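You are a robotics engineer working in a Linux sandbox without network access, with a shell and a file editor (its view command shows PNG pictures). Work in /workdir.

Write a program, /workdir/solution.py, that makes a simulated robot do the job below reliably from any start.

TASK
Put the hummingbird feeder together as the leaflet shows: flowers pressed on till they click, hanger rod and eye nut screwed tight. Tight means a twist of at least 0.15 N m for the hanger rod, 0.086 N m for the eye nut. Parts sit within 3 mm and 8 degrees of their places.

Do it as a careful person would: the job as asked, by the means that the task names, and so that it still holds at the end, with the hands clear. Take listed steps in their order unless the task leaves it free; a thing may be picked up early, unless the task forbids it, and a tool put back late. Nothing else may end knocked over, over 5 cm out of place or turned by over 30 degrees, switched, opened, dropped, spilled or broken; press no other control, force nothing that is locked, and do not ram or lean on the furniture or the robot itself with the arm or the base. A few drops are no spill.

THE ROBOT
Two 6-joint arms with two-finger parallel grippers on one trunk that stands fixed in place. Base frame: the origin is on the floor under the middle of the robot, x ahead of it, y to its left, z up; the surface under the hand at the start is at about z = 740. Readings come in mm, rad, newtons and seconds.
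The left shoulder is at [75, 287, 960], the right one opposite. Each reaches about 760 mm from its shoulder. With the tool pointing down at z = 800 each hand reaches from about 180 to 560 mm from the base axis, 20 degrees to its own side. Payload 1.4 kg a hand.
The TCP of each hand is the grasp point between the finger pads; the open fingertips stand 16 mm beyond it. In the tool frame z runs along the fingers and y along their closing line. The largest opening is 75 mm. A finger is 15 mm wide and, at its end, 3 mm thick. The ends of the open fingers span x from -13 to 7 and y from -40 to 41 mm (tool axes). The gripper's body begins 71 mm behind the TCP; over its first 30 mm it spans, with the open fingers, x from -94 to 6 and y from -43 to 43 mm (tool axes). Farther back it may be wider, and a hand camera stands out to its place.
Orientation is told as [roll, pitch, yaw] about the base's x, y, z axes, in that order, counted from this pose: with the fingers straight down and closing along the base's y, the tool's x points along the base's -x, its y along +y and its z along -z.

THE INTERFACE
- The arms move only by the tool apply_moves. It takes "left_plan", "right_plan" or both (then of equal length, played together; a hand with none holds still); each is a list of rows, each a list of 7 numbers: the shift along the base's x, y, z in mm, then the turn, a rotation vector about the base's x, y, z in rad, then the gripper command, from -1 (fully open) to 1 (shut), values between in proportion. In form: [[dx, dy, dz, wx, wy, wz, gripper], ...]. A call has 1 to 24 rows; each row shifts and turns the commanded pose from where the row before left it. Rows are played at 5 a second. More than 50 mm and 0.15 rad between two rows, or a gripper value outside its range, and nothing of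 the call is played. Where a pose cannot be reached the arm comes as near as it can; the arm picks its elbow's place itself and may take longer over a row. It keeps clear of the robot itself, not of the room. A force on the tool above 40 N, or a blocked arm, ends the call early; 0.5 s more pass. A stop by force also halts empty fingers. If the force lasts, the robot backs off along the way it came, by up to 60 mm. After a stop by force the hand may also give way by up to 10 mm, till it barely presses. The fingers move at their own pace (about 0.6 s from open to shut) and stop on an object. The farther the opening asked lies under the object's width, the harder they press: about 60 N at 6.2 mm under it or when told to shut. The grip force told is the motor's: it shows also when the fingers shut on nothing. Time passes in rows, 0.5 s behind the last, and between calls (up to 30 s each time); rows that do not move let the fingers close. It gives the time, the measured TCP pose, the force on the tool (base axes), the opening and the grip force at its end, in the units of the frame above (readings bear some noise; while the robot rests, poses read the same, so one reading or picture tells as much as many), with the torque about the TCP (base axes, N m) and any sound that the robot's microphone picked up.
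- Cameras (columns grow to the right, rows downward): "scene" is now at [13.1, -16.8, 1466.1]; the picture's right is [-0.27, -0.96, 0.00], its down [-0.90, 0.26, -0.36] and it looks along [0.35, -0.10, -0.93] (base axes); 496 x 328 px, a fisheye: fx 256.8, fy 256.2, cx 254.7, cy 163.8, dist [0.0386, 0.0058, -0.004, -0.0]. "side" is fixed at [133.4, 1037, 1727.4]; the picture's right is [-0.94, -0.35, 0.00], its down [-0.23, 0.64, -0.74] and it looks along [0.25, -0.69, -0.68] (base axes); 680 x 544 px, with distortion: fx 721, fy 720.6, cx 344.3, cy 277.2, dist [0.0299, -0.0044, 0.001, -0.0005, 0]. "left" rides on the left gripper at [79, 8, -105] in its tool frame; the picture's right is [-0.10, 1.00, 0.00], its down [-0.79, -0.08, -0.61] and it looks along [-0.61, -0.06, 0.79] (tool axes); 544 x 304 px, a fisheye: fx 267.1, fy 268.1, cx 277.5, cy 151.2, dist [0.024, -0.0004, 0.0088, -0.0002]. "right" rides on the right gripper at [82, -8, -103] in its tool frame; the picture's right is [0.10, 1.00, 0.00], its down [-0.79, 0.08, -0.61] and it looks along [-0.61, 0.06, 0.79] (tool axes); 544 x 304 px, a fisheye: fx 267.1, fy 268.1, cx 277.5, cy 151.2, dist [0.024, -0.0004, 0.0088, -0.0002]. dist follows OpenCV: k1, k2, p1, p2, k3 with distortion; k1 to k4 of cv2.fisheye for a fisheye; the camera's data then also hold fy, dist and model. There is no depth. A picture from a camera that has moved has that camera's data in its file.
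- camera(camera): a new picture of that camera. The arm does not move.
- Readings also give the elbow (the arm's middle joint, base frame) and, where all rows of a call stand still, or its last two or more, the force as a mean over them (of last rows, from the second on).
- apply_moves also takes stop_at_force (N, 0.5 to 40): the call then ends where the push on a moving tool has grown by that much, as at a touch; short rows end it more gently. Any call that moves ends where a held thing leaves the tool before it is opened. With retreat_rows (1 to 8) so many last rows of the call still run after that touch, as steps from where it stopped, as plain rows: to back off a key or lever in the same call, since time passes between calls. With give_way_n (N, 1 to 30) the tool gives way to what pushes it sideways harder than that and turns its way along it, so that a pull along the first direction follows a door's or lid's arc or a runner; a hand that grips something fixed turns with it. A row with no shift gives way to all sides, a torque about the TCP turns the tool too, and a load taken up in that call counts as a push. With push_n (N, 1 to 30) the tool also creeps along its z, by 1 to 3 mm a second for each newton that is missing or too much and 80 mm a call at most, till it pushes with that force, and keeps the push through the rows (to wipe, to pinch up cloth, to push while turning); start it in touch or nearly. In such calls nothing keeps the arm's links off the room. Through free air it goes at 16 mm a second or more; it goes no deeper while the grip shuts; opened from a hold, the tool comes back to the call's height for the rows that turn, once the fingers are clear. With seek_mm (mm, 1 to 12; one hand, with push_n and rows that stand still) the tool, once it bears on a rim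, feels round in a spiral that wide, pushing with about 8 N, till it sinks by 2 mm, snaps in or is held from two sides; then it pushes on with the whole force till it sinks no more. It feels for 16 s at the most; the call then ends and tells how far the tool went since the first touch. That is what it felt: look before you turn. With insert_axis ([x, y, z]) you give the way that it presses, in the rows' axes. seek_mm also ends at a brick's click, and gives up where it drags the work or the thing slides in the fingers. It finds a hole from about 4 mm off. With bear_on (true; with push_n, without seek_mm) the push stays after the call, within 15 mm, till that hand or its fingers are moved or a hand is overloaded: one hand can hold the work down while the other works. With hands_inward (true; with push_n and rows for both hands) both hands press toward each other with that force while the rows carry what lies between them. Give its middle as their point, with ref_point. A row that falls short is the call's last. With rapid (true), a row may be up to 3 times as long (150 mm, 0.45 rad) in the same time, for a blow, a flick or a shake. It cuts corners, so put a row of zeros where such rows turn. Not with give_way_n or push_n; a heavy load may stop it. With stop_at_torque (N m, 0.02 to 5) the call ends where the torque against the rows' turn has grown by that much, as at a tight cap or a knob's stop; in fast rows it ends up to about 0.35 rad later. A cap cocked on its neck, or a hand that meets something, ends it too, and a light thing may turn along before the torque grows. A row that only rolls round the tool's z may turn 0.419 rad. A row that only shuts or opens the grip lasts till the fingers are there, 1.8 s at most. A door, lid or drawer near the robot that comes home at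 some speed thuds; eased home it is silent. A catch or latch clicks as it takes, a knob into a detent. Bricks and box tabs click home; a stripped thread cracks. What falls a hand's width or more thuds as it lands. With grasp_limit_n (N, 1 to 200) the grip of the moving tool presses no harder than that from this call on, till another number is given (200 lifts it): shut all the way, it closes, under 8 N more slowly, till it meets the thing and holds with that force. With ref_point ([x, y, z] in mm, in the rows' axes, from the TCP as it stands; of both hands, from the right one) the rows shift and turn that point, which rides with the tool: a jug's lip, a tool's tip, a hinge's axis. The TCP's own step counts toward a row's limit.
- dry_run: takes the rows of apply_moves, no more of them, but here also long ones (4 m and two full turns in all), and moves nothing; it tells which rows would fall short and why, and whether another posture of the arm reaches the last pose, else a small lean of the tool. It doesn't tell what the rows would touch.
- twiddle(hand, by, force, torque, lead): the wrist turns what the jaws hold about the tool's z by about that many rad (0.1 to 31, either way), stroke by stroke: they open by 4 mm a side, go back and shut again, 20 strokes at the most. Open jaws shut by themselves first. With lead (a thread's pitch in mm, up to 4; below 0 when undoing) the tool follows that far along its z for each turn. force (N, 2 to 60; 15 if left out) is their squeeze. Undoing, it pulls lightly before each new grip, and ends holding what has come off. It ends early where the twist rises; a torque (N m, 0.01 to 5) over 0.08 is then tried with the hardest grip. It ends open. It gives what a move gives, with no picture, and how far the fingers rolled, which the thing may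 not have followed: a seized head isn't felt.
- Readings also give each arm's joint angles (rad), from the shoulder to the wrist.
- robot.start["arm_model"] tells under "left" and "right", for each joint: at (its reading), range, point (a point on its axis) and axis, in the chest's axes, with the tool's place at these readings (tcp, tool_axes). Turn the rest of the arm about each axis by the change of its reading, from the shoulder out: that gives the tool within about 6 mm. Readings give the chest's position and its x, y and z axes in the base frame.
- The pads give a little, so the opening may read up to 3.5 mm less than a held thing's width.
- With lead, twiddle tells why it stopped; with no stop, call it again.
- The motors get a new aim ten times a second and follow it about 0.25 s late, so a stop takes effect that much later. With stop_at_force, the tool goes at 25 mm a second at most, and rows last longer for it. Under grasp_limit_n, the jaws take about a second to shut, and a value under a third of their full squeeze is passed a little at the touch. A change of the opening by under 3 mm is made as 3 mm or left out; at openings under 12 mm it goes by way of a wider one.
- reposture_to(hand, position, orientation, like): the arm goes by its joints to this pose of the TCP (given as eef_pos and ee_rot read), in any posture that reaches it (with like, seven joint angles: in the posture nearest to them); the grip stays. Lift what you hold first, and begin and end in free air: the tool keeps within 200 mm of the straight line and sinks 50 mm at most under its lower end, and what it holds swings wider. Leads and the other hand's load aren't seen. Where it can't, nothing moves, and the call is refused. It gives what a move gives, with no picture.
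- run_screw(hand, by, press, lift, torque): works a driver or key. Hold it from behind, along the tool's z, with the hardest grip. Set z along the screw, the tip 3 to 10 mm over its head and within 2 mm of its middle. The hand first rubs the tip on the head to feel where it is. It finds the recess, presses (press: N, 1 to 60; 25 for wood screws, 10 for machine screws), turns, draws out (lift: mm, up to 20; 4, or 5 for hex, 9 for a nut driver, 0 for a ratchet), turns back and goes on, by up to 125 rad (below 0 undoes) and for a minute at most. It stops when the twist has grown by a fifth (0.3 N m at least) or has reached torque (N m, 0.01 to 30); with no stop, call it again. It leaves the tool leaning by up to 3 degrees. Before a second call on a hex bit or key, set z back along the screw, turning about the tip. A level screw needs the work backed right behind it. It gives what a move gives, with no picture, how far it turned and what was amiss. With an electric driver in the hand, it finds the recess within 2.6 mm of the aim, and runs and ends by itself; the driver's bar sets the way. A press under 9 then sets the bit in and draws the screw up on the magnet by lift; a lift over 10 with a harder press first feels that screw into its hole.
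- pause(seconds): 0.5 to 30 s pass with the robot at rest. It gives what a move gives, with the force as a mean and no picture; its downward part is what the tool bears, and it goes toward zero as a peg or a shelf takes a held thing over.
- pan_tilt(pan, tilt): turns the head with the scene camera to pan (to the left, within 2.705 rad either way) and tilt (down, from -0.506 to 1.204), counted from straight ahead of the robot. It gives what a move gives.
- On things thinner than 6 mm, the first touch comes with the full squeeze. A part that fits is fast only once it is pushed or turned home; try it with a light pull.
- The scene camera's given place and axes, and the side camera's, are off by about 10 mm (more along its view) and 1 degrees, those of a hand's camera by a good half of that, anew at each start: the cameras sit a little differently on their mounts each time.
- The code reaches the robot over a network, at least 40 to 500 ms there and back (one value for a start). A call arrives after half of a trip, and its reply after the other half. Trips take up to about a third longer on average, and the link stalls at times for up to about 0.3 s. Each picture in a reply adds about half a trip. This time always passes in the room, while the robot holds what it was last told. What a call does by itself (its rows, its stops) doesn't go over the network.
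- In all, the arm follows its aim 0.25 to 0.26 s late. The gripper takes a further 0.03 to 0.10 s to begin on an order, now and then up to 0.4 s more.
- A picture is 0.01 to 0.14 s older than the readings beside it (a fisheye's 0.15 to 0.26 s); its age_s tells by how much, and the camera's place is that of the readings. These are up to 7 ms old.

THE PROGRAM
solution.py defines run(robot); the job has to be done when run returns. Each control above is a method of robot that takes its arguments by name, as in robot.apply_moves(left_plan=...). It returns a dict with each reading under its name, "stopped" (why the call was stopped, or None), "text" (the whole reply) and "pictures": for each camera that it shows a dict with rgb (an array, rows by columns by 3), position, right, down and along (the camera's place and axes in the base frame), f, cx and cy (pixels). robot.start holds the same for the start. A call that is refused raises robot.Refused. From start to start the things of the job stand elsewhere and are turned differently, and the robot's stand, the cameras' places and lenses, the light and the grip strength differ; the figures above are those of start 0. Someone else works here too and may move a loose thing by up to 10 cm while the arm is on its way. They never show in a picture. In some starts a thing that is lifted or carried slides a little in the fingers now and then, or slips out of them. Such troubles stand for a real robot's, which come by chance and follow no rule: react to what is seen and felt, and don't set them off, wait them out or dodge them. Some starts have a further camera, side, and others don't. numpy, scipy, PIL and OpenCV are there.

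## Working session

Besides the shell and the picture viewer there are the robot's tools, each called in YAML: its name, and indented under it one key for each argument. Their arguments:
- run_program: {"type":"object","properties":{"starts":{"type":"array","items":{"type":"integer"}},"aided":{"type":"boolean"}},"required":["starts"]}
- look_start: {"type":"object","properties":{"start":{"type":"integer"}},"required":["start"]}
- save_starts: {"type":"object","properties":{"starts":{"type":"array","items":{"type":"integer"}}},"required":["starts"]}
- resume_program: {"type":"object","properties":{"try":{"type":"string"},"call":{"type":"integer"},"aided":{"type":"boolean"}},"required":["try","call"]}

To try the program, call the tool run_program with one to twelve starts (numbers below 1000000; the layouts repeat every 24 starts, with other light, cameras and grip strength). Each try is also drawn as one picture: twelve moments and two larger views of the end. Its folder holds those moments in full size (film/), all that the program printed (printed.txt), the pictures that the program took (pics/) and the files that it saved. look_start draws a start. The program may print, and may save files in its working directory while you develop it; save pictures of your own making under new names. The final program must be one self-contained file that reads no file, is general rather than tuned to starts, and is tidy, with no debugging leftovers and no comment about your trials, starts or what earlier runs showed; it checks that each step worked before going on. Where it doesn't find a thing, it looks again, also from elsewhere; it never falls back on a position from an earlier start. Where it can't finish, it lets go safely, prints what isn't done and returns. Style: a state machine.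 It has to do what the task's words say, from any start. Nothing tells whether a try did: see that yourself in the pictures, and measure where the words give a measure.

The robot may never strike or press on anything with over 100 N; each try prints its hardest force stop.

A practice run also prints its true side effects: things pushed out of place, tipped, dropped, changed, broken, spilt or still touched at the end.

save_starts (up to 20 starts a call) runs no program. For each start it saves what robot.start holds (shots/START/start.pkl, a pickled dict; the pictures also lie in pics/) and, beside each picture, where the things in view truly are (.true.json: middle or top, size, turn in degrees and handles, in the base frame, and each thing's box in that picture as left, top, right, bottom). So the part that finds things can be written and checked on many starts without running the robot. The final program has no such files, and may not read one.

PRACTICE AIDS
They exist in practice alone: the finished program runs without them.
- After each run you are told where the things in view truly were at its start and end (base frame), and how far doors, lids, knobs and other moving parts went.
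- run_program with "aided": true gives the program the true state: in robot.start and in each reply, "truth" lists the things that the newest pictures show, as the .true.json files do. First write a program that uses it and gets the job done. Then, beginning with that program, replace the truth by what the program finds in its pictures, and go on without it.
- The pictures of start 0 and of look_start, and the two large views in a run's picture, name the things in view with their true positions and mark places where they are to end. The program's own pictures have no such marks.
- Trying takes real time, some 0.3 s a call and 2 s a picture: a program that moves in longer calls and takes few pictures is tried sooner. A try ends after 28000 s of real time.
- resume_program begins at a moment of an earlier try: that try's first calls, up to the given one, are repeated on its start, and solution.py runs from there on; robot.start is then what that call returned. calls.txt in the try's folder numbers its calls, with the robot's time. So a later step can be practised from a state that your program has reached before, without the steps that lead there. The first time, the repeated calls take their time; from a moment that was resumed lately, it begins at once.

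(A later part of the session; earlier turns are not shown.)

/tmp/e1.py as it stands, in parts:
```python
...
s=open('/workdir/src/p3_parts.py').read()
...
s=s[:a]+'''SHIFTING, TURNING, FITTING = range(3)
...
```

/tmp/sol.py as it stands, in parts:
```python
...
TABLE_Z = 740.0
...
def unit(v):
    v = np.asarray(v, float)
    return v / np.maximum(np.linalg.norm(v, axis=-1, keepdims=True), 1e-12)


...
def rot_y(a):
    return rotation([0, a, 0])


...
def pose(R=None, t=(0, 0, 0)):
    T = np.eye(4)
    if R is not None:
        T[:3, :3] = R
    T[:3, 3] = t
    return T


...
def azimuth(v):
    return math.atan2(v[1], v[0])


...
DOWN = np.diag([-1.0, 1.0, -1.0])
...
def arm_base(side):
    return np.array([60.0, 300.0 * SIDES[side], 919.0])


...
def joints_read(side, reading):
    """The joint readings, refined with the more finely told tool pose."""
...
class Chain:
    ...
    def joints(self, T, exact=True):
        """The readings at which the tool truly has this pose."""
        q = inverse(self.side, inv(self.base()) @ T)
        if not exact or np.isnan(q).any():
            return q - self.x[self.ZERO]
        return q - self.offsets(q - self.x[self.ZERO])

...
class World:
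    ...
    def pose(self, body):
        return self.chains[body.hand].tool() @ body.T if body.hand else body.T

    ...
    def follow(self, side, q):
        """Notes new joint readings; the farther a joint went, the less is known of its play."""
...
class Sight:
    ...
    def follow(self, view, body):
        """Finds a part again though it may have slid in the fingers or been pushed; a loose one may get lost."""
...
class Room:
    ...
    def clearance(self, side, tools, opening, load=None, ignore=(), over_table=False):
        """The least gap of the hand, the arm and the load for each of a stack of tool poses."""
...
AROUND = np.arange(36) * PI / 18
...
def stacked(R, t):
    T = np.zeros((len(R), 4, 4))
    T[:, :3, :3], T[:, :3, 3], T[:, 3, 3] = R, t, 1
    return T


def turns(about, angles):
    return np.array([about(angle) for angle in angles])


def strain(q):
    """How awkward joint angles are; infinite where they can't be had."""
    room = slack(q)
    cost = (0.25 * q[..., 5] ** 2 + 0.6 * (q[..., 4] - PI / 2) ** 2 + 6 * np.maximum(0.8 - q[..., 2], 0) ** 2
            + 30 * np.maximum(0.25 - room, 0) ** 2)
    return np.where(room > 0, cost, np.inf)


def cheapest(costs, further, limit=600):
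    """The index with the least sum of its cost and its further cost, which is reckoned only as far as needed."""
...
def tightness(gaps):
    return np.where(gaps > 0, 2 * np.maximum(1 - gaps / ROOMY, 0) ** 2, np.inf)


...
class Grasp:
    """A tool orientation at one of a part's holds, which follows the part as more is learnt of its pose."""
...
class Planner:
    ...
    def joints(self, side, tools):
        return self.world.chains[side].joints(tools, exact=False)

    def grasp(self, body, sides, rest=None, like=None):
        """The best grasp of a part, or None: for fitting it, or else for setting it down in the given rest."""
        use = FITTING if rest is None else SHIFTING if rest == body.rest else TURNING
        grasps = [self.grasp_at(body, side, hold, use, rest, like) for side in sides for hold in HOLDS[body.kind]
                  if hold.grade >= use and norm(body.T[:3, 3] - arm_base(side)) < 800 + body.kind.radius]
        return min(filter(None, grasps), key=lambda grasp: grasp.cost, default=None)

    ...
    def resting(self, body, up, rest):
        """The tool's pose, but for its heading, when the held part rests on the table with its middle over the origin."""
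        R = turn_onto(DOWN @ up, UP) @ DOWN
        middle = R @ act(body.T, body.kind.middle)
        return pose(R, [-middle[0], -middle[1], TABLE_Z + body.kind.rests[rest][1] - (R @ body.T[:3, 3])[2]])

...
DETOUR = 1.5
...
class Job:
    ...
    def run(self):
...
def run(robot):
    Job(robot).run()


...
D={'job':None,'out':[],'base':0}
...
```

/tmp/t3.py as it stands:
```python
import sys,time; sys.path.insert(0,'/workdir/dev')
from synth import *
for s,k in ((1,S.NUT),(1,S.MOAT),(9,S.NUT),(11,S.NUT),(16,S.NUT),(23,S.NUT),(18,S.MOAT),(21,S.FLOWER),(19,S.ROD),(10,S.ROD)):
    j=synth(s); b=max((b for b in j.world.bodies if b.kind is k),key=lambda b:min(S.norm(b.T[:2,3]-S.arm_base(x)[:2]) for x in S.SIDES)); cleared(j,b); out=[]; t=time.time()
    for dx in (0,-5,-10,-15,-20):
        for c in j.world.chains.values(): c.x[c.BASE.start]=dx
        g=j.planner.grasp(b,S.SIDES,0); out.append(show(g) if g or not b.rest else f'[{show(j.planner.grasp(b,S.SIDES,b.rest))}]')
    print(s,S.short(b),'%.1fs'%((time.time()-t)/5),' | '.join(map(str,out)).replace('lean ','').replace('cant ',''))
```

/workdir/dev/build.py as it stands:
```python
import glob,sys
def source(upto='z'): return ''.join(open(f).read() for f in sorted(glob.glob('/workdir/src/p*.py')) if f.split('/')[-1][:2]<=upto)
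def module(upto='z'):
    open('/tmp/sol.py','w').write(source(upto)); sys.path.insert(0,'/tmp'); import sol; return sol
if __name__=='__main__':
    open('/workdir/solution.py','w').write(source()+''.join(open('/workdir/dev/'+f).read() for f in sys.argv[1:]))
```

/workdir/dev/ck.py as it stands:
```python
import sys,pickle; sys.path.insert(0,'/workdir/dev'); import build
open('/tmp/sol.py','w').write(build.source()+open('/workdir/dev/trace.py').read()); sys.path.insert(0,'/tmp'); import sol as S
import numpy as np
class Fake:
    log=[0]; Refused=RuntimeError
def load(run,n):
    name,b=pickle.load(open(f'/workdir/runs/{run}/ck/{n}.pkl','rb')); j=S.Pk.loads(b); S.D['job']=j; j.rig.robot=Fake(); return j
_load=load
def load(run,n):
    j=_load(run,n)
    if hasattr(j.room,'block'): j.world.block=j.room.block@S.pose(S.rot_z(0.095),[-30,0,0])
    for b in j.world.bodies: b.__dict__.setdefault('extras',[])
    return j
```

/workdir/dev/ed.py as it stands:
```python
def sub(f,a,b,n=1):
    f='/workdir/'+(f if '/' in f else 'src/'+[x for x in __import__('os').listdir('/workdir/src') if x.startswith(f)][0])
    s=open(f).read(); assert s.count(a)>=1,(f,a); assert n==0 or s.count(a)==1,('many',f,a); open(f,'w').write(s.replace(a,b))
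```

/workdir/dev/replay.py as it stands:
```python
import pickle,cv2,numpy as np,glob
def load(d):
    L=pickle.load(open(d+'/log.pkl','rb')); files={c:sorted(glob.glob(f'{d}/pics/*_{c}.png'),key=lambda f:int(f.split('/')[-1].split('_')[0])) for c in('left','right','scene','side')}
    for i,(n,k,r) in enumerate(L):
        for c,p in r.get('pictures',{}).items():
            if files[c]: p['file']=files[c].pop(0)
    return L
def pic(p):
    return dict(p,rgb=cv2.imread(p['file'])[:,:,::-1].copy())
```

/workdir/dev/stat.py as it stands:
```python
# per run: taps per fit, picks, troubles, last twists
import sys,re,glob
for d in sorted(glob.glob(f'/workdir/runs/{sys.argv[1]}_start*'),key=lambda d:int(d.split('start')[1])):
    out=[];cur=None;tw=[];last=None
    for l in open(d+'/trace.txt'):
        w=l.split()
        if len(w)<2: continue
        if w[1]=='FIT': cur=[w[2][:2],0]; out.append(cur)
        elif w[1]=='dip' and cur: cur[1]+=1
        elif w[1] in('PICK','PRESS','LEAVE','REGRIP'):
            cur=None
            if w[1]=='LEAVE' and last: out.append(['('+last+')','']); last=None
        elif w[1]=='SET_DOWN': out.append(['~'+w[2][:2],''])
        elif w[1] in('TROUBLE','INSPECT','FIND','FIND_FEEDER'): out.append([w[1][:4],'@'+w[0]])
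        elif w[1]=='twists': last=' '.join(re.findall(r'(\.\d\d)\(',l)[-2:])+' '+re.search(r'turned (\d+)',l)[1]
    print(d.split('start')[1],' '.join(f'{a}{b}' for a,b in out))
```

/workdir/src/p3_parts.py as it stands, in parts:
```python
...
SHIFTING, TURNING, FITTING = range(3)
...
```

```bash
cd /workdir && cat > /tmp/e5.py <<'EOF'
import sys; sys.path.insert(0,'/workdir/dev')
from ed import sub
sub('p9','[0.4, 2, 0.3, 0.02, 0.015, 0.06], point','[0.4, 2, 0.3, 0.02, 0.1 if hold.low else 0.015, 0.06], point')
sub('p8','''        if 1 < kind.rests[rest][0] < 2:
            outward = unit(np.repeat(spots - arm_base(taker)[:2], len(AROUND), 0))
            costs += 2 * (1 + (unit((R @ body.T[:3, 2])[:, :2]) * outward).sum(1))
        best, _ = cheapest(costs, lambda batch: tightness(np.minimum(
            self.room.clearance(side, tools[batch], opening, body), self.room.clearance(side, above[batch], opening))), 2000)
''','''        lying = 1 < kind.rests[rest][0] < 2
        footward = turns(rot_z, AROUND + azimuth(-resting[:3, :3] @ body.T[:3, 2]))
        next_grasps = stacked(np.tile(footward @ rot_y(-UPENDING_TILT) @ DOWN, (len(spots), 1, 1)),
                              np.repeat(ground, len(AROUND), 0))
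        if lying:
            costs += 2 * strain(self.joints(taker, next_grasps))

        def further(batch):
            gaps = [self.room.clearance(side, tools[batch], opening, body), self.room.clearance(side, above[batch], opening)]
            if lying:
                gaps.append(self.room.clearance(taker, next_grasps[batch], opening) - 20)
            return tightness(np.min(gaps, 0))

        best, _ = cheapest(costs, further, 4000)
''')
sub('p8','''        if spot is None:
            extent = kind.radius if rest == 0 else kind.span
            ground = np.c_[spots, np.full(len(spots), TABLE_Z + 8)]
''','''        ground = np.c_[spots, np.full(len(spots), TABLE_Z + 10)]
        if spot is None:
            extent = kind.radius if rest == 0 else kind.span
''')
sub('p8','abs(reach - (430 if rest else 380)) - 60, 0) / 20','abs(reach - (480 if rest else 380)) - (110 if rest else 60), 0) / 20')
sub('p8','WOUND_BACK = 1.75\n','WOUND_BACK = 1.75\nUPENDING_TILT = 0.9\n')
sub('p8','''                 + 4 * abs(grid[:, 1]) + 3 * grid[:, 2] ** 2 + 12 * abs(grid[:, 3]) + (1.0, 0.4, 0)[hold.grade])''','''                 + 4 * abs(grid[:, 1]) + 3 * grid[:, 2] ** 2 + 12 * abs(grid[:, 3])
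                 + (1.0, 0.4, 0)[hold.grade] + 0.4 * hold.low * (use == SHIFTING))''')
sub('p8','Grasp(side, kind, hold, R[best], T, opening, cost)','Grasp(side, kind, hold, R[best], T, opening, cost, cost - 3 * grid[best, 2] ** 2)')
sub('p8','''    """A tool orientation at one of a part's holds, which follows the part as more is learnt of its pose."""

    def __init__(self, side, kind, hold, R, T, opening, cost):
        self.side, self.kind, self.hold, self.R, self.opening, self.cost = side, kind, hold, R, opening, cost
''','''    """A tool orientation at one of a part's holds, which follows the part as more is learnt of its pose.

    The risk is that share of the cost which is not owed to the tool's tilt.
    """

    def __init__(self, side, kind, hold, R, T, opening, cost=0.0, risk=0.0):
        self.side, self.kind, self.hold, self.R, self.opening = side, kind, hold, R, opening
        self.cost, self.risk = cost, risk
''')
sub('p9','body.T, opening, 0)','body.T, opening)')
sub('p9','''            if grasp and grasp.cost + self.step.tries * DETOUR * detour < least:
                self.grasp, self.rest, least = grasp, rest, grasp.cost''','''            if grasp and grasp.risk + self.step.tries * DETOUR * detour < least:
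                self.grasp, self.rest, least = grasp, rest, grasp.risk''')
EOF
python /tmp/e5.py; cat > dev/again.py <<'EOF'
# re-runs the program from a checkpoint on the logged replies (tolerant of differing call counts); prints its trace
import sys,os; sys.path.insert(0,'/workdir/dev')
from ovl import *
import replay
class End(Exception): pass
class Again:
    Refused=RuntimeError
    def __init__(s,run,n,last): s.L=replay.load('/workdir/runs/'+run); s.i=n; s.last=last; s.grip=None
    log=property(lambda s:range(s.i+1))
    def slim(s,r): return r
    def step(s):
        s.i+=1
        if s.i>s.last: raise End
        return s.L[s.i][2]
    def camera(s,camera):
        j=S.D['job']
        while s.L[s.i+1][0]!='camera':
            j.rig.reading=r=s.step()
            for x in S.SIDES: j.world.follow(x,S.joints_read(x,r))
        r=s.step(); return dict(r,pictures={k:replay.pic(p) for k,p in r['pictures'].items()})
    def move(s,**kw):
        j=S.D['job']; nxt=s.L[s.i+1]
        if 'grasp_limit_n' in kw:
            while 'grasp_limit_n' not in s.L[s.i+1][1]: s.step()
        elif nxt[0]=='camera' or 'grasp_limit_n' in nxt[1]: return j.rig.reading
        return s.step()
    apply_moves=reposture_to=pan_tilt=move
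def again(run,n,last,state=None,prep=None):
    os.makedirs('/tmp/ag',exist_ok=True); os.chdir('/tmp/ag')
    name=pickle.load(open(f'/workdir/runs/{run}/ck/{n}.pkl','rb'))[0]; j=load(run,n); j.rig.robot=Again(run,n,last); S.D['out'].clear()
    if prep: prep(j)
    j.survey=getattr(j,state or name)
    try: j.run()
    except End: pass
    return j
if __name__=='__main__':
    again(sys.argv[1],int(sys.argv[2]),int(sys.argv[3])); print('\n'.join(S.D['out']))
EOF
python dev/again.py 020_start23 593 614 | grep "PICK\|inhand\|berth"; python dev/again.py 020_start16 579 602 | grep "PICK\|inhand\|berth";  python dev/again.py 020_start13 598 616 | grep "PICK\|inhand\|berth"; grep inhand runs/020_start23/trace.txt | awk '$1>593 && $1<614'
```

```text
 593 PICK nut t=1092 left rest 0 hold [ 0.  0. 33.] lean 0.92 cant 0.00 cost 4.8
 606   look left 0.0s nut:0.81/92/2.5 +1  inhand [-19.6   0.9  35.4] [ 696.9  -25.7 -716.7] 
 606   berth [470 460] [ 2.6 -6.5 -7.2]
 610   look left 0.0s nut:0.73/90/2.9 +1  inhand [-15.3   0.6  30.9] [ 685.8   -6.  -727.7] 
 579 PICK nut t=1128 left rest 0 hold [ 0.  0. 33.] lean 0.92 cant 0.00 cost 3.3
 595   look left 0.0s nut:0.81/92/2.4 +1  inhand [-20.4  -0.8  35.9] [ 704.5   22.6 -709.3] 
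 595   berth [430 440] [-3.3  6.2 -7.1]
 599   look left 0.0s nut:0.75/92/1.9 +1  inhand [-19.5  -0.7  35.5] [ 702.4   21.9 -711.4] 
 606   look left 0.0s nut:0.80/91/2.4 +1  inhand [-16.1   1.   31.4] [ 689.9  -27.5 -723.4] 
 610   look left 0.0s nut:0.76/89/2.6 +1  inhand [-13.5   0.7  28.5] [ 680.8  -14.4 -732.3] Traceback (most recent call last):
  File "/workdir/dev/again.py", line 37, in <module>
    again(sys.argv[1],int(sys.argv[2]),int(sys.argv[3])); print('\n'.join(S.D['out']))
    ~~~~~^^^^^^^^^^^^^^^^^^^^^^^^^^^^^^^^^^^^^^^^^^^^^^^
  File "/workdir/dev/again.py", line 33, in again
    try: j.run()
         ~~~~~^^
  File "/tmp/sol.py", line 1877, in run
    state = state()
  File "/tmp/sol.py", line 2428, in f
    try: return old(self)
                ~~~^^^^^^
  File "/tmp/sol.py", line 1990, in pick
    self.sighted(body)
    ~~~~~~~~~~~~^^^^^^
  File "/tmp/sol.py", line 2344, in sighted
    seen = self.look(body, *guides)
  File "/tmp/sol.py", line 2330, in look
    return self.study(self.rig.picture(self.arm.side), first, any_rest)
                      ~~~~~~~~~~~~~~~~^^^^^^^^^^^^^^^
  File "/tmp/sol.py", line 1533, in picture
    picture = self.robot.camera(camera=name)["pictures"][name]
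              ~~~~~~~~~~~~~~~~~~~~~~~~~~~~~~~~~~~~~~~~~~^^^^^^
KeyError: 'left'
```

```bash
cd /workdir && python dev/build.py trace.py && python /tmp/t3.py | cut -c1-150
```

```text
1 nut 0.1s [l h2 0.40 0.00 c1.0] | [l h2 0.45 0.00 c1.0] | [l h2 0.45 0.00 c1.1] | [l h2 0.50 0.00 c1.2] | [l h2 0.50 0.00 c1.2]
1 moat 0.1s l h0 0.80 0.00 c1.9 | l h0 0.80 0.00 c2.0 | l h0 0.83 0.00 c2.1 | l h0 0.85 0.00 c2.2 | l h0 0.88 0.00 c2.4
9 nut 0.0s [l h6 0.92 0.00 c5.1] | [l h7 0.92 0.00 c5.5] | [l h7 0.95 0.00 c5.8] | [l h7 0.95 0.00 c6.2] | [None]
11 nut 0.0s [l h5 0.92 0.00 c4.6] | [l h5 0.92 0.00 c4.9] | [l h5 0.95 0.00 c5.9] | [None] | [None]
16 nut 0.0s [l h6 0.90 0.00 c4.0] | [l h6 0.90 0.00 c4.2] | [l h6 0.92 0.00 c4.7] | [l h6 0.95 0.00 c5.7] | [l h6 0.95 0.00 c7.1]
23 nut 0.0s l h1 0.92 0.00 c3.3 | l h1 0.92 0.00 c3.3 | l h1 0.92 0.00 c3.4 | l h1 0.92 0.00 c3.4 | l h1 0.92 0.00 c3.4
18 moat 0.1s r h2 0.98 0.00 c4.3 | r h2 0.98 0.00 c5.1 | r h2 1.00 0.00 c6.4 | r h2 1.03 0.00 c9.0 | None
21 flow1 0.1s r h3 0.98 0.00 c5.3 | r h3 1.00 0.00 c6.7 | r h3 1.03 -0.25 c10.3 | None | None
19 rod 0.0s r h2 1.10 0.00 c4.1 | r h2 1.12 0.00 c4.4 | r h2 1.15 0.00 c4.6 | r h2 1.18 0.00 c4.8 | r h2 1.20 0.00 c5.1
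10 rod 0.1s l h0 1.05 0.00 c3.5 | l h0 1.07 0.00 c3.7 | l h0 1.10 0.00 c3.9 | l h2 1.10 0.00 c4.1 | l h2 1.12 0.00 c4.3
```

run_program:
  starts: [9,11,48,51,54,62,63,65,68,70]

```text
start 9: the program ran to its end; ended at 1687 s after 871 calls; force stops 0; side effects: none; picture: runs/021_start9/film.png
truly, at the start (base frame, mm): nectar dish middle [539.0, 44.0, 776.0], turned -92.0 degrees; perch ring middle [518.0, 237.0, 750.0], turned -89.0 degrees; feeder cover middle [495.0, -142.0, 752.0], turned -99.0 degrees; rain guard middle [431.0, 480.0, 757.0], turned -36.0 degrees; ant moat middle [338.0, -287.0, 752.0], turned -31.0 degrees; feeding flower middle [292.0, -187.0, 749.0], turned 75.0 degrees; feeding flower middle [336.0, 6.0, 749.0], turned -144.0 degrees; feeding flower middle [660.0, -72.0, 749.0], turned -110.0 degrees; feeding flower middle [655.0, -258.0, 749.0], turned -50.0 degrees; feeding flower middle [477.0, -315.0, 749.0], turned 160.0 degrees; hanger rod middle [698.0, 384.0, 797.0], turned -79.0 degrees; eye nut middle [750.0, 310.0, 748.0], turned 155.0 degrees
truly, at the end (base frame, mm): nectar dish middle [301.0, -2.0, 776.0], turned 170.0 degrees; perch ring middle [303.0, -2.0, 774.0], turned -144.0 degrees; feeder cover middle [301.0, -1.0, 788.0], turned -145.0 degrees; rain guard middle [301.0, -1.0, 853.0], turned 161.0 degrees; ant moat middle [301.0, -2.0, 881.0], turned -17.0 degrees; feeding flower middle [343.0, -15.0, 794.0], turned -56.0 degrees; feeding flower middle [327.0, 34.0, 794.0], turned -132.0 degrees; feeding flower middle [259.0, -14.0, 794.0], turned 159.0 degrees; feeding flower middle [300.0, -45.0, 794.0], turned -50.0 degrees; feeding flower middle [276.0, 35.0, 794.0],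 turned -176.0 degrees; hanger rod middle [301.0, -2.0, 852.0], turned -118.0 degrees; eye nut middle [301.0, -2.0, 918.0], turned -174.0 degrees
Trouble: the flower is not to be seen where it should be.
Trouble: the left arm was stopped: stopped in row 9 (left hand): the held thing left the tool; the commanded pose is now the measured one.
Trouble: the left arm was stopped: stopped in row 7 (left hand): the held thing left the tool; the commanded pose is now the measured one.
The feeder is put together.
real 2018s cpu 48s

start 11: the program ran to its end; ended at 1693 s after 883 calls; force stops 0; side effects: none; picture: runs/021_start11/film.png
truly, at the start (base frame, mm): nectar dish middle [404.0, -135.0, 776.0], turned 170.0 degrees; perch ring middle [560.0, 105.0, 750.0], turned -90.0 degrees; feeder cover middle [611.0, -91.0, 752.0], turned -72.0 degrees; rain guard middle [382.0, 325.0, 757.0], turned 122.0 degrees; ant moat middle [423.0, -544.0, 752.0], turned 86.0 degrees; feeding flower middle [553.0, -396.0, 749.0], turned -141.0 degrees; feeding flower middle [432.0, -294.0, 749.0], turned -26.0 degrees; feeding flower middle [705.0, -264.0, 749.0], turned -45.0 degrees; feeding flower middle [498.0, -433.0, 749.0], turned -35.0 degrees; feeding flower middle [598.0, -295.0, 749.0], turned 102.0 degrees; hanger rod middle [691.0, 295.0, 797.0], turned -88.0 degrees; eye nut middle [759.0, 246.0, 748.0], turned -162.0 degrees
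truly, at the end (base frame, mm): nectar dish middle [312.0, -3.0, 776.0], turned 118.0 degrees; perch ring middle [312.0, -4.0, 774.0], turned 92.0 degrees; feeder cover middle [311.0, -3.0, 788.0], turned -114.0 degrees; rain guard middle [311.0, -3.0, 853.0], turned 159.0 degrees; ant moat middle [311.0, -3.0, 881.0], turned 77.0 degrees; feeding flower middle [316.0, 41.0, 794.0], turned 133.0 degrees; feeding flower middle [333.0, -41.0, 794.0], turned 0.0 degrees; feeding flower middle [282.0, -36.0, 794.0], turned -81.0 degrees; feeding flower middle [271.0, 15.0, 794.0], turned -136.0 degrees; feeding flower middle [354.0, 6.0, 794.0], turned 35.0 degrees; hanger rod middle [312.0, -3.0, 852.0], turned -104.0 degrees; eye nut middle [312.0, -3.0, 918.0], turned -167.0 degrees
Trouble: the left arm was stopped: stopped in row 6 (left hand): the held thing left the tool; the commanded pose is now the measured one.
Trouble: the fingers have not closed on the eye nut.
Trouble: the fingers have not closed on the eye nut.
The feeder is put together.
real 2020s cpu 45s

start 48: the program ran to its end; ended at 883 s after 507 calls; force stops 0; side effects: none; picture: runs/021_start48/film.png
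truly, at the start (base frame, mm): nectar dish middle [528.0, -49.0, 776.0], turned -84.0 degrees; perch ring middle [460.0, 187.0, 750.0], turned -101.0 degrees; feeder cover middle [519.0, -503.0, 752.0], turned 17.0 degrees; rain guard middle [398.0, 409.0, 757.0], turned 158.0 degrees; ant moat middle [481.0, -170.0, 752.0], turned 84.0 degrees; feeding flower middle [400.0, -182.0, 749.0], turned 77.0 degrees; feeding flower middle [460.0, -283.0, 749.0], turned 69.0 degrees; feeding flower middle [537.0, -340.0, 749.0], turned -39.0 degrees; feeding flower middle [379.0, -302.0, 749.0], turned 66.0 degrees; feeding flower middle [697.0, -261.0, 749.0], turned 22.0 degrees; hanger rod middle [659.0, 346.0, 797.0], turned -86.0 degrees; eye nut middle [539.0, 400.0, 748.0], turned 129.0 degrees
truly, at the end (base frame, mm): nectar dish middle [302.0, 0.0, 776.0], turned -52.0 degrees; perch ring middle [302.0, 1.0, 774.0], turned -121.0 degrees; feeder cover middle [301.0, -1.0, 788.0], turned 37.0 degrees; rain guard middle [398.0, 409.0, 757.0], turned 158.0 degrees; ant moat middle [481.0, -170.0, 752.0], turned 84.0 degrees; feeding flower middle [343.0, 14.0, 794.0], turned 165.0 degrees; feeding flower middle [259.0, 12.0, 794.0], turned 141.0 degrees; feeding flower middle [374.0, -21.0, 780.0], turned 49.0 degrees; feeding flower middle [301.0, 43.0, 794.0], turned 71.0 degrees; feeding flower middle [276.0, -37.0, 794.0], turned 37.0 degrees; hanger rod middle [659.0, 346.0, 797.0], turned -86.0 degrees; eye nut middle [539.0, 400.0, 748.0], turned 129.0 degrees
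Trouble: the flower does not click.
Trouble: the fingers have not closed on the flower.
Trouble: the flower is not to be seen where it should be.
Trouble: the flower is not to be seen where it should be.
Trouble: the flower is not to be seen where it should be.
Trouble: no hand can get at the flower.
Trouble: no hand can get at the flower.
Not done: flower, hanger rod, rain guard, ant moat, eye nut.
real 791s cpu 77s

start 51: the program ran to its end; ended at 1499 s after 769 calls; force stops 0; side effects: none; picture: runs/021_start51/film.png
truly, at the start (base frame, mm): nectar dish middle [435.0, -14.0, 776.0], turned 147.0 degrees; perch ring middle [457.0, 215.0, 750.0], turned -90.0 degrees; feeder cover middle [483.0, -263.0, 752.0], turned -159.0 degrees; rain guard middle [411.0, 457.0, 757.0], turned 66.0 degrees; ant moat middle [660.0, -163.0, 752.0], turned -50.0 degrees; feeding flower middle [366.0, -414.0, 749.0], turned 44.0 degrees; feeding flower middle [659.0, -296.0, 749.0], turned 67.0 degrees; feeding flower middle [678.0, -49.0, 749.0], turned 177.0 degrees; feeding flower middle [568.0, -398.0, 749.0], turned -103.0 degrees; feeding flower middle [304.0, -238.0, 749.0], turned 169.0 degrees; hanger rod middle [652.0, 367.0, 797.0], turned -60.0 degrees; eye nut middle [646.0, 53.0, 748.0], turned -70.0 degrees
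truly, at the end (base frame, mm): nectar dish middle [302.0, 11.0, 776.0], turned 35.0 degrees; perch ring middle [303.0, 10.0, 774.0], turned 121.0 degrees; feeder cover middle [302.0, 12.0, 788.0], turned 118.0 degrees; rain guard middle [302.0, 12.0, 853.0], turned -125.0 degrees; ant moat middle [302.0, 11.0, 881.0], turned -139.0 degrees; feeding flower middle [341.0, 33.0, 794.0], turned 8.0 degrees; feeding flower middle [294.0, 55.0, 794.0], turned 70.0 degrees; feeding flower middle [334.0, -19.0, 794.0], turned 27.0 degrees; feeding flower middle [258.0, 17.0, 794.0], turned 72.0 degrees; feeding flower middle [283.0, -28.0, 794.0], turned 128.0 degrees; hanger rod middle [302.0, 11.0, 852.0], turned -150.0 degrees; eye nut middle [302.0, 11.0, 918.0], turned -110.0 degrees
The feeder is put together.
real 1891s cpu 42s

start 54: the program ran to its end; ended at 1570 s after 762 calls; force stops 0; side effects: none; picture: runs/021_start54/film.png
truly, at the start (base frame, mm): nectar dish middle [596.0, 98.0, 776.0], turned -8.0 degrees; perch ring middle [572.0, 325.0, 750.0], turned -89.0 degrees; feeder cover middle [317.0, 62.0, 752.0], turned 129.0 degrees; rain guard middle [493.0, 532.0, 757.0], turned 169.0 degrees; ant moat middle [447.0, -185.0, 752.0], turned 158.0 degrees; feeding flower middle [563.0, -330.0, 749.0], turned -157.0 degrees; feeding flower middle [533.0, -101.0, 749.0], turned 151.0 degrees; feeding flower middle [468.0, -252.0, 749.0], turned -61.0 degrees; feeding flower middle [669.0, -134.0, 749.0], turned -77.0 degrees; feeding flower middle [366.0, -223.0, 749.0], turned -122.0 degrees; hanger rod middle [729.0, 409.0, 797.0], turned -96.0 degrees; eye nut middle [265.0, 221.0, 748.0], turned -16.0 degrees
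truly, at the end (base frame, mm): nectar dish middle [303.0, -4.0, 776.0], turned -116.0 degrees; perch ring middle [304.0, -4.0, 774.0], turned 97.0 degrees; feeder cover middle [303.0, -4.0, 788.0], turned 51.0 degrees; rain guard middle [304.0, -4.0, 853.0], turned 42.0 degrees; ant moat middle [303.0, -4.0, 881.0], turned -177.0 degrees; feeding flower middle [292.0, 39.0, 794.0], turned 137.0 degrees; feeding flower middle [337.0, -32.0, 794.0], turned 80.0 degrees; feeding flower middle [340.0, 20.0, 794.0], turned -127.0 degrees; feeding flower middle [259.0, -1.0, 794.0], turned 174.0 degrees; feeding flower middle [287.0, -45.0, 794.0], turned -154.0 degrees; hanger rod middle [303.0, -4.0, 852.0], turned -132.0 degrees; eye nut middle [303.0, -4.0, 918.0], turned 7.0 degrees
The feeder is put together.
real 1999s cpu 41s

start 62: the program ran to its end; ended at 1764 s after 782 calls; force stops 0; side effects: none; picture: runs/021_start62/film.png
truly, at the start (base frame, mm): nectar dish middle [515.0, 120.0, 776.0], turned -89.0 degrees; perch ring middle [510.0, 305.0, 750.0], turned -90.0 degrees; feeder cover middle [344.0, -108.0, 752.0], turned 96.0 degrees; rain guard middle [378.0, 557.0, 757.0], turned 80.0 degrees; ant moat middle [567.0, -304.0, 752.0], turned 177.0 degrees; feeding flower middle [387.0, 110.0, 749.0], turned 122.0 degrees; feeding flower middle [575.0, -218.0, 749.0], turned 166.0 degrees; feeding flower middle [385.0, -220.0, 749.0], turned 18.0 degrees; feeding flower middle [635.0, -131.0, 749.0], turned 149.0 degrees; feeding flower middle [633.0, -60.0, 749.0], turned 173.0 degrees; hanger rod middle [634.0, 509.0, 797.0], turned -106.0 degrees; eye nut middle [326.0, 280.0, 748.0], turned 5.0 degrees; drilled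 block middle [625.0, 480.0, 746.0], turned -106.0 degrees
truly, at the end (base frame, mm): nectar dish middle [302.0, 82.0, 776.0], turned 118.0 degrees; perch ring middle [302.0, 82.0, 774.0], turned 102.0 degrees; feeder cover middle [302.0, 83.0, 788.0], turned -43.0 degrees; rain guard middle [302.0, 83.0, 853.0], turned -55.0 degrees; ant moat middle [303.0, 83.0, 881.0], turned 173.0 degrees; feeding flower middle [323.0, 44.0, 794.0], turned -1.0 degrees; feeding flower middle [262.0, 102.0, 794.0], turned 150.0 degrees; feeding flower middle [271.0, 51.0, 794.0], turned -21.0 degrees; feeding flower middle [307.0, 126.0, 794.0], turned 114.0 degrees; feeding flower middle [345.0, 91.0, 794.0], turned 82.0 degrees; hanger rod middle [302.0, 82.0, 852.0], turned 152.0 degrees; eye nut middle [302.0, 82.0, 918.0], turned -179.0 degrees
Trouble: the flower is not to be seen where it should be.
The feeder is put together.
real 2151s cpu 44s

start 63: the program ran to its end; ended at 1736 s after 788 calls; force stops 0; side effects: none; picture: runs/021_start63/film.png
truly, at the start (base frame, mm): nectar dish middle [428.0, -42.0, 776.0], turned -180.0 degrees; perch ring middle [509.0, 174.0, 750.0], turned -88.0 degrees; feeder cover middle [708.0, -436.0, 752.0], turned -13.0 degrees; rain guard middle [390.0, 384.0, 757.0], turned 175.0 degrees; ant moat middle [433.0, -171.0, 752.0], turned 40.0 degrees; feeding flower middle [453.0, -304.0, 749.0], turned -114.0 degrees; feeding flower middle [542.0, -113.0, 749.0], turned -9.0 degrees; feeding flower middle [355.0, -374.0, 749.0], turned 161.0 degrees; feeding flower middle [550.0, -9.0, 749.0], turned -157.0 degrees; feeding flower middle [549.0, -247.0, 749.0], turned -139.0 degrees; hanger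 rod middle [725.0, 281.0, 797.0], turned -83.0 degrees; eye nut middle [636.0, 389.0, 748.0], turned -60.0 degrees
truly, at the end (base frame, mm): nectar dish middle [306.0, 2.0, 776.0], turned 88.0 degrees; perch ring middle [307.0, 3.0, 774.0], turned 106.0 degrees; feeder cover middle [306.0, 3.0, 788.0], turned -56.0 degrees; rain guard middle [307.0, 3.0, 853.0], turned -52.0 degrees; ant moat middle [307.0, 3.0, 881.0], turned -34.0 degrees; feeding flower middle [321.0, 44.0, 794.0], turned -139.0 degrees; feeding flower middle [350.0, 1.0, 794.0], turned -36.0 degrees; feeding flower middle [270.0, -22.0, 794.0], turned 120.0 degrees; feeding flower middle [318.0, -39.0, 794.0], turned -171.0 degrees; feeding flower middle [272.0, 30.0, 794.0], turned 136.0 degrees; hanger rod middle [306.0, 2.0, 852.0], turned -148.0 degrees; eye nut middle [306.0, 2.0, 918.0], turned 141.0 degrees
The feeder is put together.
real 2142s cpu 42s

start 65: the program ran to its end; ended at 1725 s after 783 calls; force stops 0; side effects: none; picture: runs/021_start65/film.png
truly, at the start (base frame, mm): nectar dish middle [494.0, 109.0, 776.0], turned 88.0 degrees; perch ring middle [469.0, 332.0, 750.0], turned -112.0 degrees; feeder cover middle [440.0, -118.0, 752.0], turned -98.0 degrees; rain guard middle [392.0, 588.0, 757.0], turned 0.0 degrees; ant moat middle [511.0, -288.0, 752.0], turned 109.0 degrees; feeding flower middle [310.0, -319.0, 749.0], turned -150.0 degrees; feeding flower middle [620.0, 0.0, 749.0], turned 6.0 degrees; feeding flower middle [605.0, -106.0, 749.0], turned 113.0 degrees; feeding flower middle [314.0, -196.0, 749.0], turned -144.0 degrees; feeding flower middle [419.0, -309.0, 749.0], turned -24.0 degrees; hanger rod middle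 [708.0, 414.0, 797.0], turned -50.0 degrees; eye nut middle [638.0, 140.0, 748.0], turned 89.0 degrees
truly, at the end (base frame, mm): nectar dish middle [297.0, 29.0, 776.0], turned -36.0 degrees; perch ring middle [298.0, 29.0, 774.0], turned 95.0 degrees; feeder cover middle [297.0, 29.0, 788.0], turned -173.0 degrees; rain guard middle [296.0, 29.0, 853.0], turned -152.0 degrees; ant moat middle [297.0, 29.0, 881.0], turned 48.0 degrees; feeding flower middle [254.0, 38.0, 794.0], turned 115.0 degrees; feeding flower middle [337.0, 48.0, 794.0], turned -34.0 degrees; feeding flower middle [291.0, 73.0, 794.0], turned 93.0 degrees; feeding flower middle [327.0, -3.0, 794.0], turned 64.0 degrees; feeding flower middle [275.0, -9.0, 794.0], turned -49.0 degrees; hanger rod middle [297.0, 29.0, 852.0], turned -113.0 degrees; eye nut middle [297.0, 29.0, 918.0], turned -82.0 degrees
Trouble: no hand can get at the eye nut.
Trouble: the eye nut is not to be seen where it should be.
The feeder is put together.
real 2098s cpu 44s

start 68: the program ran to its end; ended at 1748 s after 796 calls; force stops 0; side effects: none; picture: runs/021_start68/film.png
truly, at the start (base frame, mm): nectar dish middle [573.0, -4.0, 776.0], turned -105.0 degrees; perch ring middle [504.0, 201.0, 750.0], turned -88.0 degrees; feeder cover middle [495.0, -199.0, 752.0], turned -101.0 degrees; rain guard middle [495.0, 417.0, 757.0], turned 25.0 degrees; ant moat middle [513.0, -379.0, 752.0], turned 130.0 degrees; feeding flower middle [646.0, -153.0, 749.0], turned -64.0 degrees; feeding flower middle [306.0, -225.0, 749.0], turned -68.0 degrees; feeding flower middle [530.0, -453.0, 749.0], turned 119.0 degrees; feeding flower middle [622.0, -430.0, 749.0], turned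 165.0 degrees; feeding flower middle [346.0, 13.0, 749.0], turned 88.0 degrees; hanger rod middle [644.0, 415.0, 797.0], turned -84.0 degrees; eye nut middle [321.0, 150.0, 748.0], turned 19.0 degrees
truly, at the end (base frame, mm): nectar dish middle [302.0, -10.0, 776.0], turned 165.0 degrees; perch ring middle [303.0, -11.0, 774.0], turned 129.0 degrees; feeder cover middle [302.0, -10.0, 788.0], turned -177.0 degrees; rain guard middle [302.0, -10.0, 853.0], turned 175.0 degrees; ant moat middle [302.0, -10.0, 881.0], turned 114.0 degrees; feeding flower middle [299.0, 34.0, 794.0], turned -83.0 degrees; feeding flower middle [330.0, -44.0, 794.0], turned 102.0 degrees; feeding flower middle [259.0, 1.0, 794.0], turned -16.0 degrees; feeding flower middle [278.0, -47.0, 794.0], turned 154.0 degrees; feeding flower middle [343.0, 6.0, 794.0], turned -114.0 degrees; hanger rod middle [302.0, -10.0, 852.0], turned -154.0 degrees; eye nut middle [302.0, -10.0, 918.0], turned -107.0 degrees
Trouble: the flower is not to be seen where it should be.
The feeder is put together.
real 2117s cpu 46s

start 70: the program ran to its end; ended at 1636 s after 759 calls; force stops 0; side effects: none; picture: runs/021_start70/film.png
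truly, at the start (base frame, mm): nectar dish middle [481.0, -128.0, 776.0], turned -176.0 degrees; perch ring middle [481.0, 185.0, 750.0], turned -82.0 degrees; feeder cover middle [502.0, -504.0, 752.0], turned -163.0 degrees; rain guard middle [561.0, 421.0, 757.0], turned -156.0 degrees; ant moat middle [419.0, -346.0, 752.0], turned -45.0 degrees; feeding flower middle [351.0, -158.0, 749.0], turned -23.0 degrees; feeding flower middle [559.0, -260.0, 749.0], turned 162.0 degrees; feeding flower middle [597.0, -113.0, 749.0], turned 37.0 degrees; feeding flower middle [247.0, -368.0, 749.0], turned 73.0 degrees; feeding flower middle [548.0, -324.0, 749.0], turned 105.0 degrees; hanger rod middle [680.0, 212.0, 797.0], turned -93.0 degrees; eye nut middle [457.0, 21.0, 748.0], turned 137.0 degrees; drilled block middle [678.0, 182.0, 746.0], turned -93.0 degrees
truly, at the end (base frame, mm): nectar dish middle [299.0, 79.0, 776.0], turned 102.0 degrees; perch ring middle [300.0, 80.0, 774.0], turned 146.0 degrees; feeder cover middle [299.0, 80.0, 788.0], turned -149.0 degrees; rain guard middle [299.0, 79.0, 853.0], turned -24.0 degrees; ant moat middle [298.0, 79.0, 881.0], turned -173.0 degrees; feeding flower middle [339.0, 62.0, 794.0], turned -159.0 degrees; feeding flower middle [276.0, 117.0, 794.0], turned 86.0 degrees; feeding flower middle [328.0, 113.0, 794.0], turned -25.0 degrees; feeding flower middle [256.0, 70.0, 794.0], turned 53.0 degrees; feeding flower middle [295.0, 36.0, 794.0], turned 149.0 degrees; hanger rod middle [299.0, 79.0, 852.0], turned -149.0 degrees; eye nut middle [299.0, 79.0, 918.0], turned 144.0 degrees
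The feeder is put together.
real 2047s cpu 42s
```

```bash
cd /workdir; rm -rf bak/src_021; cp -r src bak/src_021; python dev/stat.py 021; n=$(grep -n "does not click" runs/021_start48/trace.txt | head -1 | cut -d: -f1); sed -n "$((n-30)),$((n+24))p" runs/021_start48/trace.txt | cut -c1-190
```

```text
9 TROU@38 ~fl ~di ri0 TROU@102 ri0 TROU@122 ri1 co1 fl1 fl1 fl1 ~fl fl1 ~fl fl1 INSP@404 ~ro ro1 (.30 .34 39) gu1 mo1 ~nu INSP@681 ~nu nu1 (.24 .24 38)
11 ~di ri1 ~co co1 fl1 ~fl fl1 fl1 fl1 ~fl fl1 INSP@324 ~ro ro1 (.29 .28 38) gu0 TROU@523 gu1 mo1 TROU@615 FIND@619 INSP@623 TROU@648 FIND@652 INSP@657 ~nu INSP@685 ~nu nu1 (.21 .26 38)
48 ~di ri1 co1 fl1 fl1 fl1 fl1 TROU@249 TROU@262 ~fl fl1 FIND@319 TROU@325 TROU@334 TROU@342 TROU@345 INSP@348 FIND@353 INSP@375 FIND@378 INSP@400 FIND@402 INSP@424 TROU@427 INSP@430 FIND@432 INSP@454 FIND@456 INSP@479 FIND@481 INSP@503
51 ~di ri1 co1 fl1 INSP@140 ~fl fl1 fl1 ~fl fl1 fl1 ~ro ro1 (.32 .30 38) gu1 ~mo mo1 ~nu nu1 (.22 .28 39)
54 ~co ~di ri1 co1 fl1 fl1 fl1 INSP@219 ~fl fl1 fl1 INSP@305 ~ro ro1 (.20 .33 39) gu1 mo1 ~nu ~nu nu1 (.29 .26 38)
62 ~fl ~di ri1 co1 fl1 fl1 INSP@194 TROU@213 ~fl fl1 ~fl fl1 fl1 ~ro ro1 (.31 .39 39) gu1 mo1 ~nu ~nu nu1 (.25 .23 38)
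63 ~di ri1 INSP@82 ~co co1 ~fl fl1 fl1 fl1 fl1 fl1 INSP@325 ~ro ro1 (.04 .29 39) gu1 mo1 ~nu ~nu nu1 (.25 .25 39)
65 ~di ri1 co1 fl1 INSP@136 ~fl fl1 ~fl fl1 fl1 fl1 INSP@309 ~ro ro1 (.27 .35 39) gu1 mo1 TROU@543 INSP@546 FIND@553 TROU@560 ~nu ~nu nu1 (.14 .24 38)
68 ~fl ~di ri1 co1 TROU@143 fl1 fl1 ~fl fl1 fl1 ~fl fl1 ~ro ro1 (.28 .32 38) gu1 mo1 ~nu ~nu nu1 (.24 .21 39)
70 ~di ri1 co2 fl1 ~fl fl1 fl1 fl1 fl1 INSP@307 ~ro ro1 (.28 .28 38) gu1 mo1 ~nu ~nu nu1 (.15 .22 39)
 214   push 10 rel -1.55 -1.90 h 7.01 tilt -13 -0 [-0.8, 0.7, 7.4]
 215 LEAVE flow3 t=363
 216   fingers 40.0 40.0 0.0 rel -1.64 -1.69 h 7.62 tilt -13 -0
 218   look right 0.1s cove:0.86/75/3.5 flow3:0.70/76/1.6 +2   rel 0.02 -0.62 h 8.13 tilt -9 5
 218 PICK flow2 t=367 right rest None hold [ 0.   0.  17.5] lean 0.00 cant 0.00 cost 0.0
 222   look right 0.1s flow2:0.53/76/1.9 +2   
 225   look right 0.1s flow2:0.78/89/1.3 +2   
 226   glide [ 1.2 -0.8  0.9]  [-2.1, 1.1, 1.4]
 227   look right 0.0s flow2:0.77/102/0.3 +2   
 228   settled [-0.2 -0.3 -0.7  5.1  0.8 -3. ] 
 229   fingers 0.0 26.0 35.5 
 230   glide [ 0.8 -0.2  6.2]  [-0.7, 0.2, -1.9]
 231   look right 0.0s flow2:0.80/59/0.4 +2  inhand [ 1.8  0.2 23.8] [ -18.8   -4.9 -999.8] 
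 231 FIT flow2 t=388
 235   look right 1.5s cove:0.79/41/0.9 flow2:0.80/57/0.7 +3  inhand [ 1.8  0.1 23.8] [   -5.7    -2.8 -1000. ] rel -0.38 -0.73 h 27.75 tilt 13 -0
 238   look right 0.1s cove:0.82/79/1.1 flow2:0.79/54/0.6 +3  inhand [ 1.8  0.1 23.7] [   -1.     -2.7 -1000. ] rel 0.27 -0.19 h 18.67 tilt 6 -0
 241   settled [ -0.3  -0.1  -0.4  -3.6  -9.  -48.2] rel 1.34 1.88 h 18.78 tilt 9 -3
 242   dip rel -0.40 -1.14 h 9.14 tilt 20 17 [-1.3, -0.9, 1.7]
 243   glide [-0.2 -0.7 -1.3] rel -0.24 -0.35 h 8.81 tilt 1 -2 [2.0, 4.1, 0.3]
 243 PRESS flow2 t=414
 244    !! ["right hand out of reach, approached as far as the arm can: row 4 (row 4: the arm would meet the robot's body; short by 5.0 mm and 0.017 rad)"] None
 244   push 10 rel -0.67 -0.34 h 8.09 tilt 2 -5 [-0.4, 0.3, 4.9]
 245    !! ["right hand out of reach, approached as far as the arm can: row 1 (row 1: the arm would meet the robot's body; short by 3.0 mm and 0.0 rad)"] None
 245   push 16 rel -0.60 -0.34 h 8.09 tilt 2 -5 [-0.1, -0.3, 5.0]
 246    !! ["right hand out of reach, approached as far as the arm can: row 1 (row 1: the arm would meet the robot's body; short by 4.0 mm and 0.0 rad)"] None
 246   push 22 rel -0.52 -0.27 h 8.10 tilt 2 -5 [-1.0, 0.3, 4.7]
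 247    !! ["right hand out of reach, approached as far as the arm can: row 1 (row 1: the arm would meet the robot's body; short by 3.0 mm and 0.017 rad)"] None
 247   push 28 rel -0.42 -0.06 h 8.06 tilt 1 -6 [0.3, 0.0, 4.8]
 248    !! ["right hand out of reach, approached as far as the arm can: row 1 (row 1: the arm would meet the robot's body; short by 3.0 mm and 0.0 rad)"] None
 248   push 34 rel -0.42 -0.06 h 8.06 tilt 1 -6 [-0.1, 0.9, 5.0]
 249 TROUBLE Trouble('the flower does not click')
 249 RECOVER flow2 t=420
 251   fingers 40.0 40.0 0.0 
 252   glide [-30.2 -16.4 -45.5]  [0.5, 0.2, -2.5]
 253   look right 0.0s  +3   
 253 REGRIP flow2 t=426
 256   look right 0.1s cove:0.89/82/5.1 flow2:0.17/67/1.6X +2   
 259   look right 0.1s cove:0.86/90/1.3 flow2:0.13/58/0.3X +2   
 260   glide [ 0.5 -0.3 -0.4]  [-0.9, 0.0, 1.6]
 261   look right 0.1s cove:0.86/98/0.6 flow2:0.04/72/1.0X +2   
 261   settled [ 0.7  0.  -0.3  0.7 -2.2  1.9] 
 262   fingers 0.0 0.0 19.1 
 262 TROUBLE Trouble('the fingers have not closed on the flower')
 262 RECOVER flow2 t=441
 264   fingers 40.0 40.0 0.1 
 265   glide [-0.5 -0.5  1. ]  [0.4, 1.7, -1.2]
 266   look right 0.5s  +1 lost flow2  
 266 PICK flow4 t=447 right rest 0 hold [ 0.   0.  17.5] lean 0.60 cant 0.00 cost 1.3
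 268   look right 0.1s flow4:0.78/99/3.3 +1 lost flow2  
 271   look right 0.1s flow4:0.84/114/2.2 +1 lost flow2  
 272   glide [-4.4  0.8 -4.3]  [-8.5, -0.3, 1.4]
 273   look right 0.1s flow4:0.82/129/2.7 +1 lost flow2  
 279   settled [-1.8  0.3 -1.6  4.9 18.8 10.5] 
 280   fingers 0.0 25.8 35.9 
 281   glide [-0.7  1.3  6.1]  [1.1, -0.1, -2.7]
```

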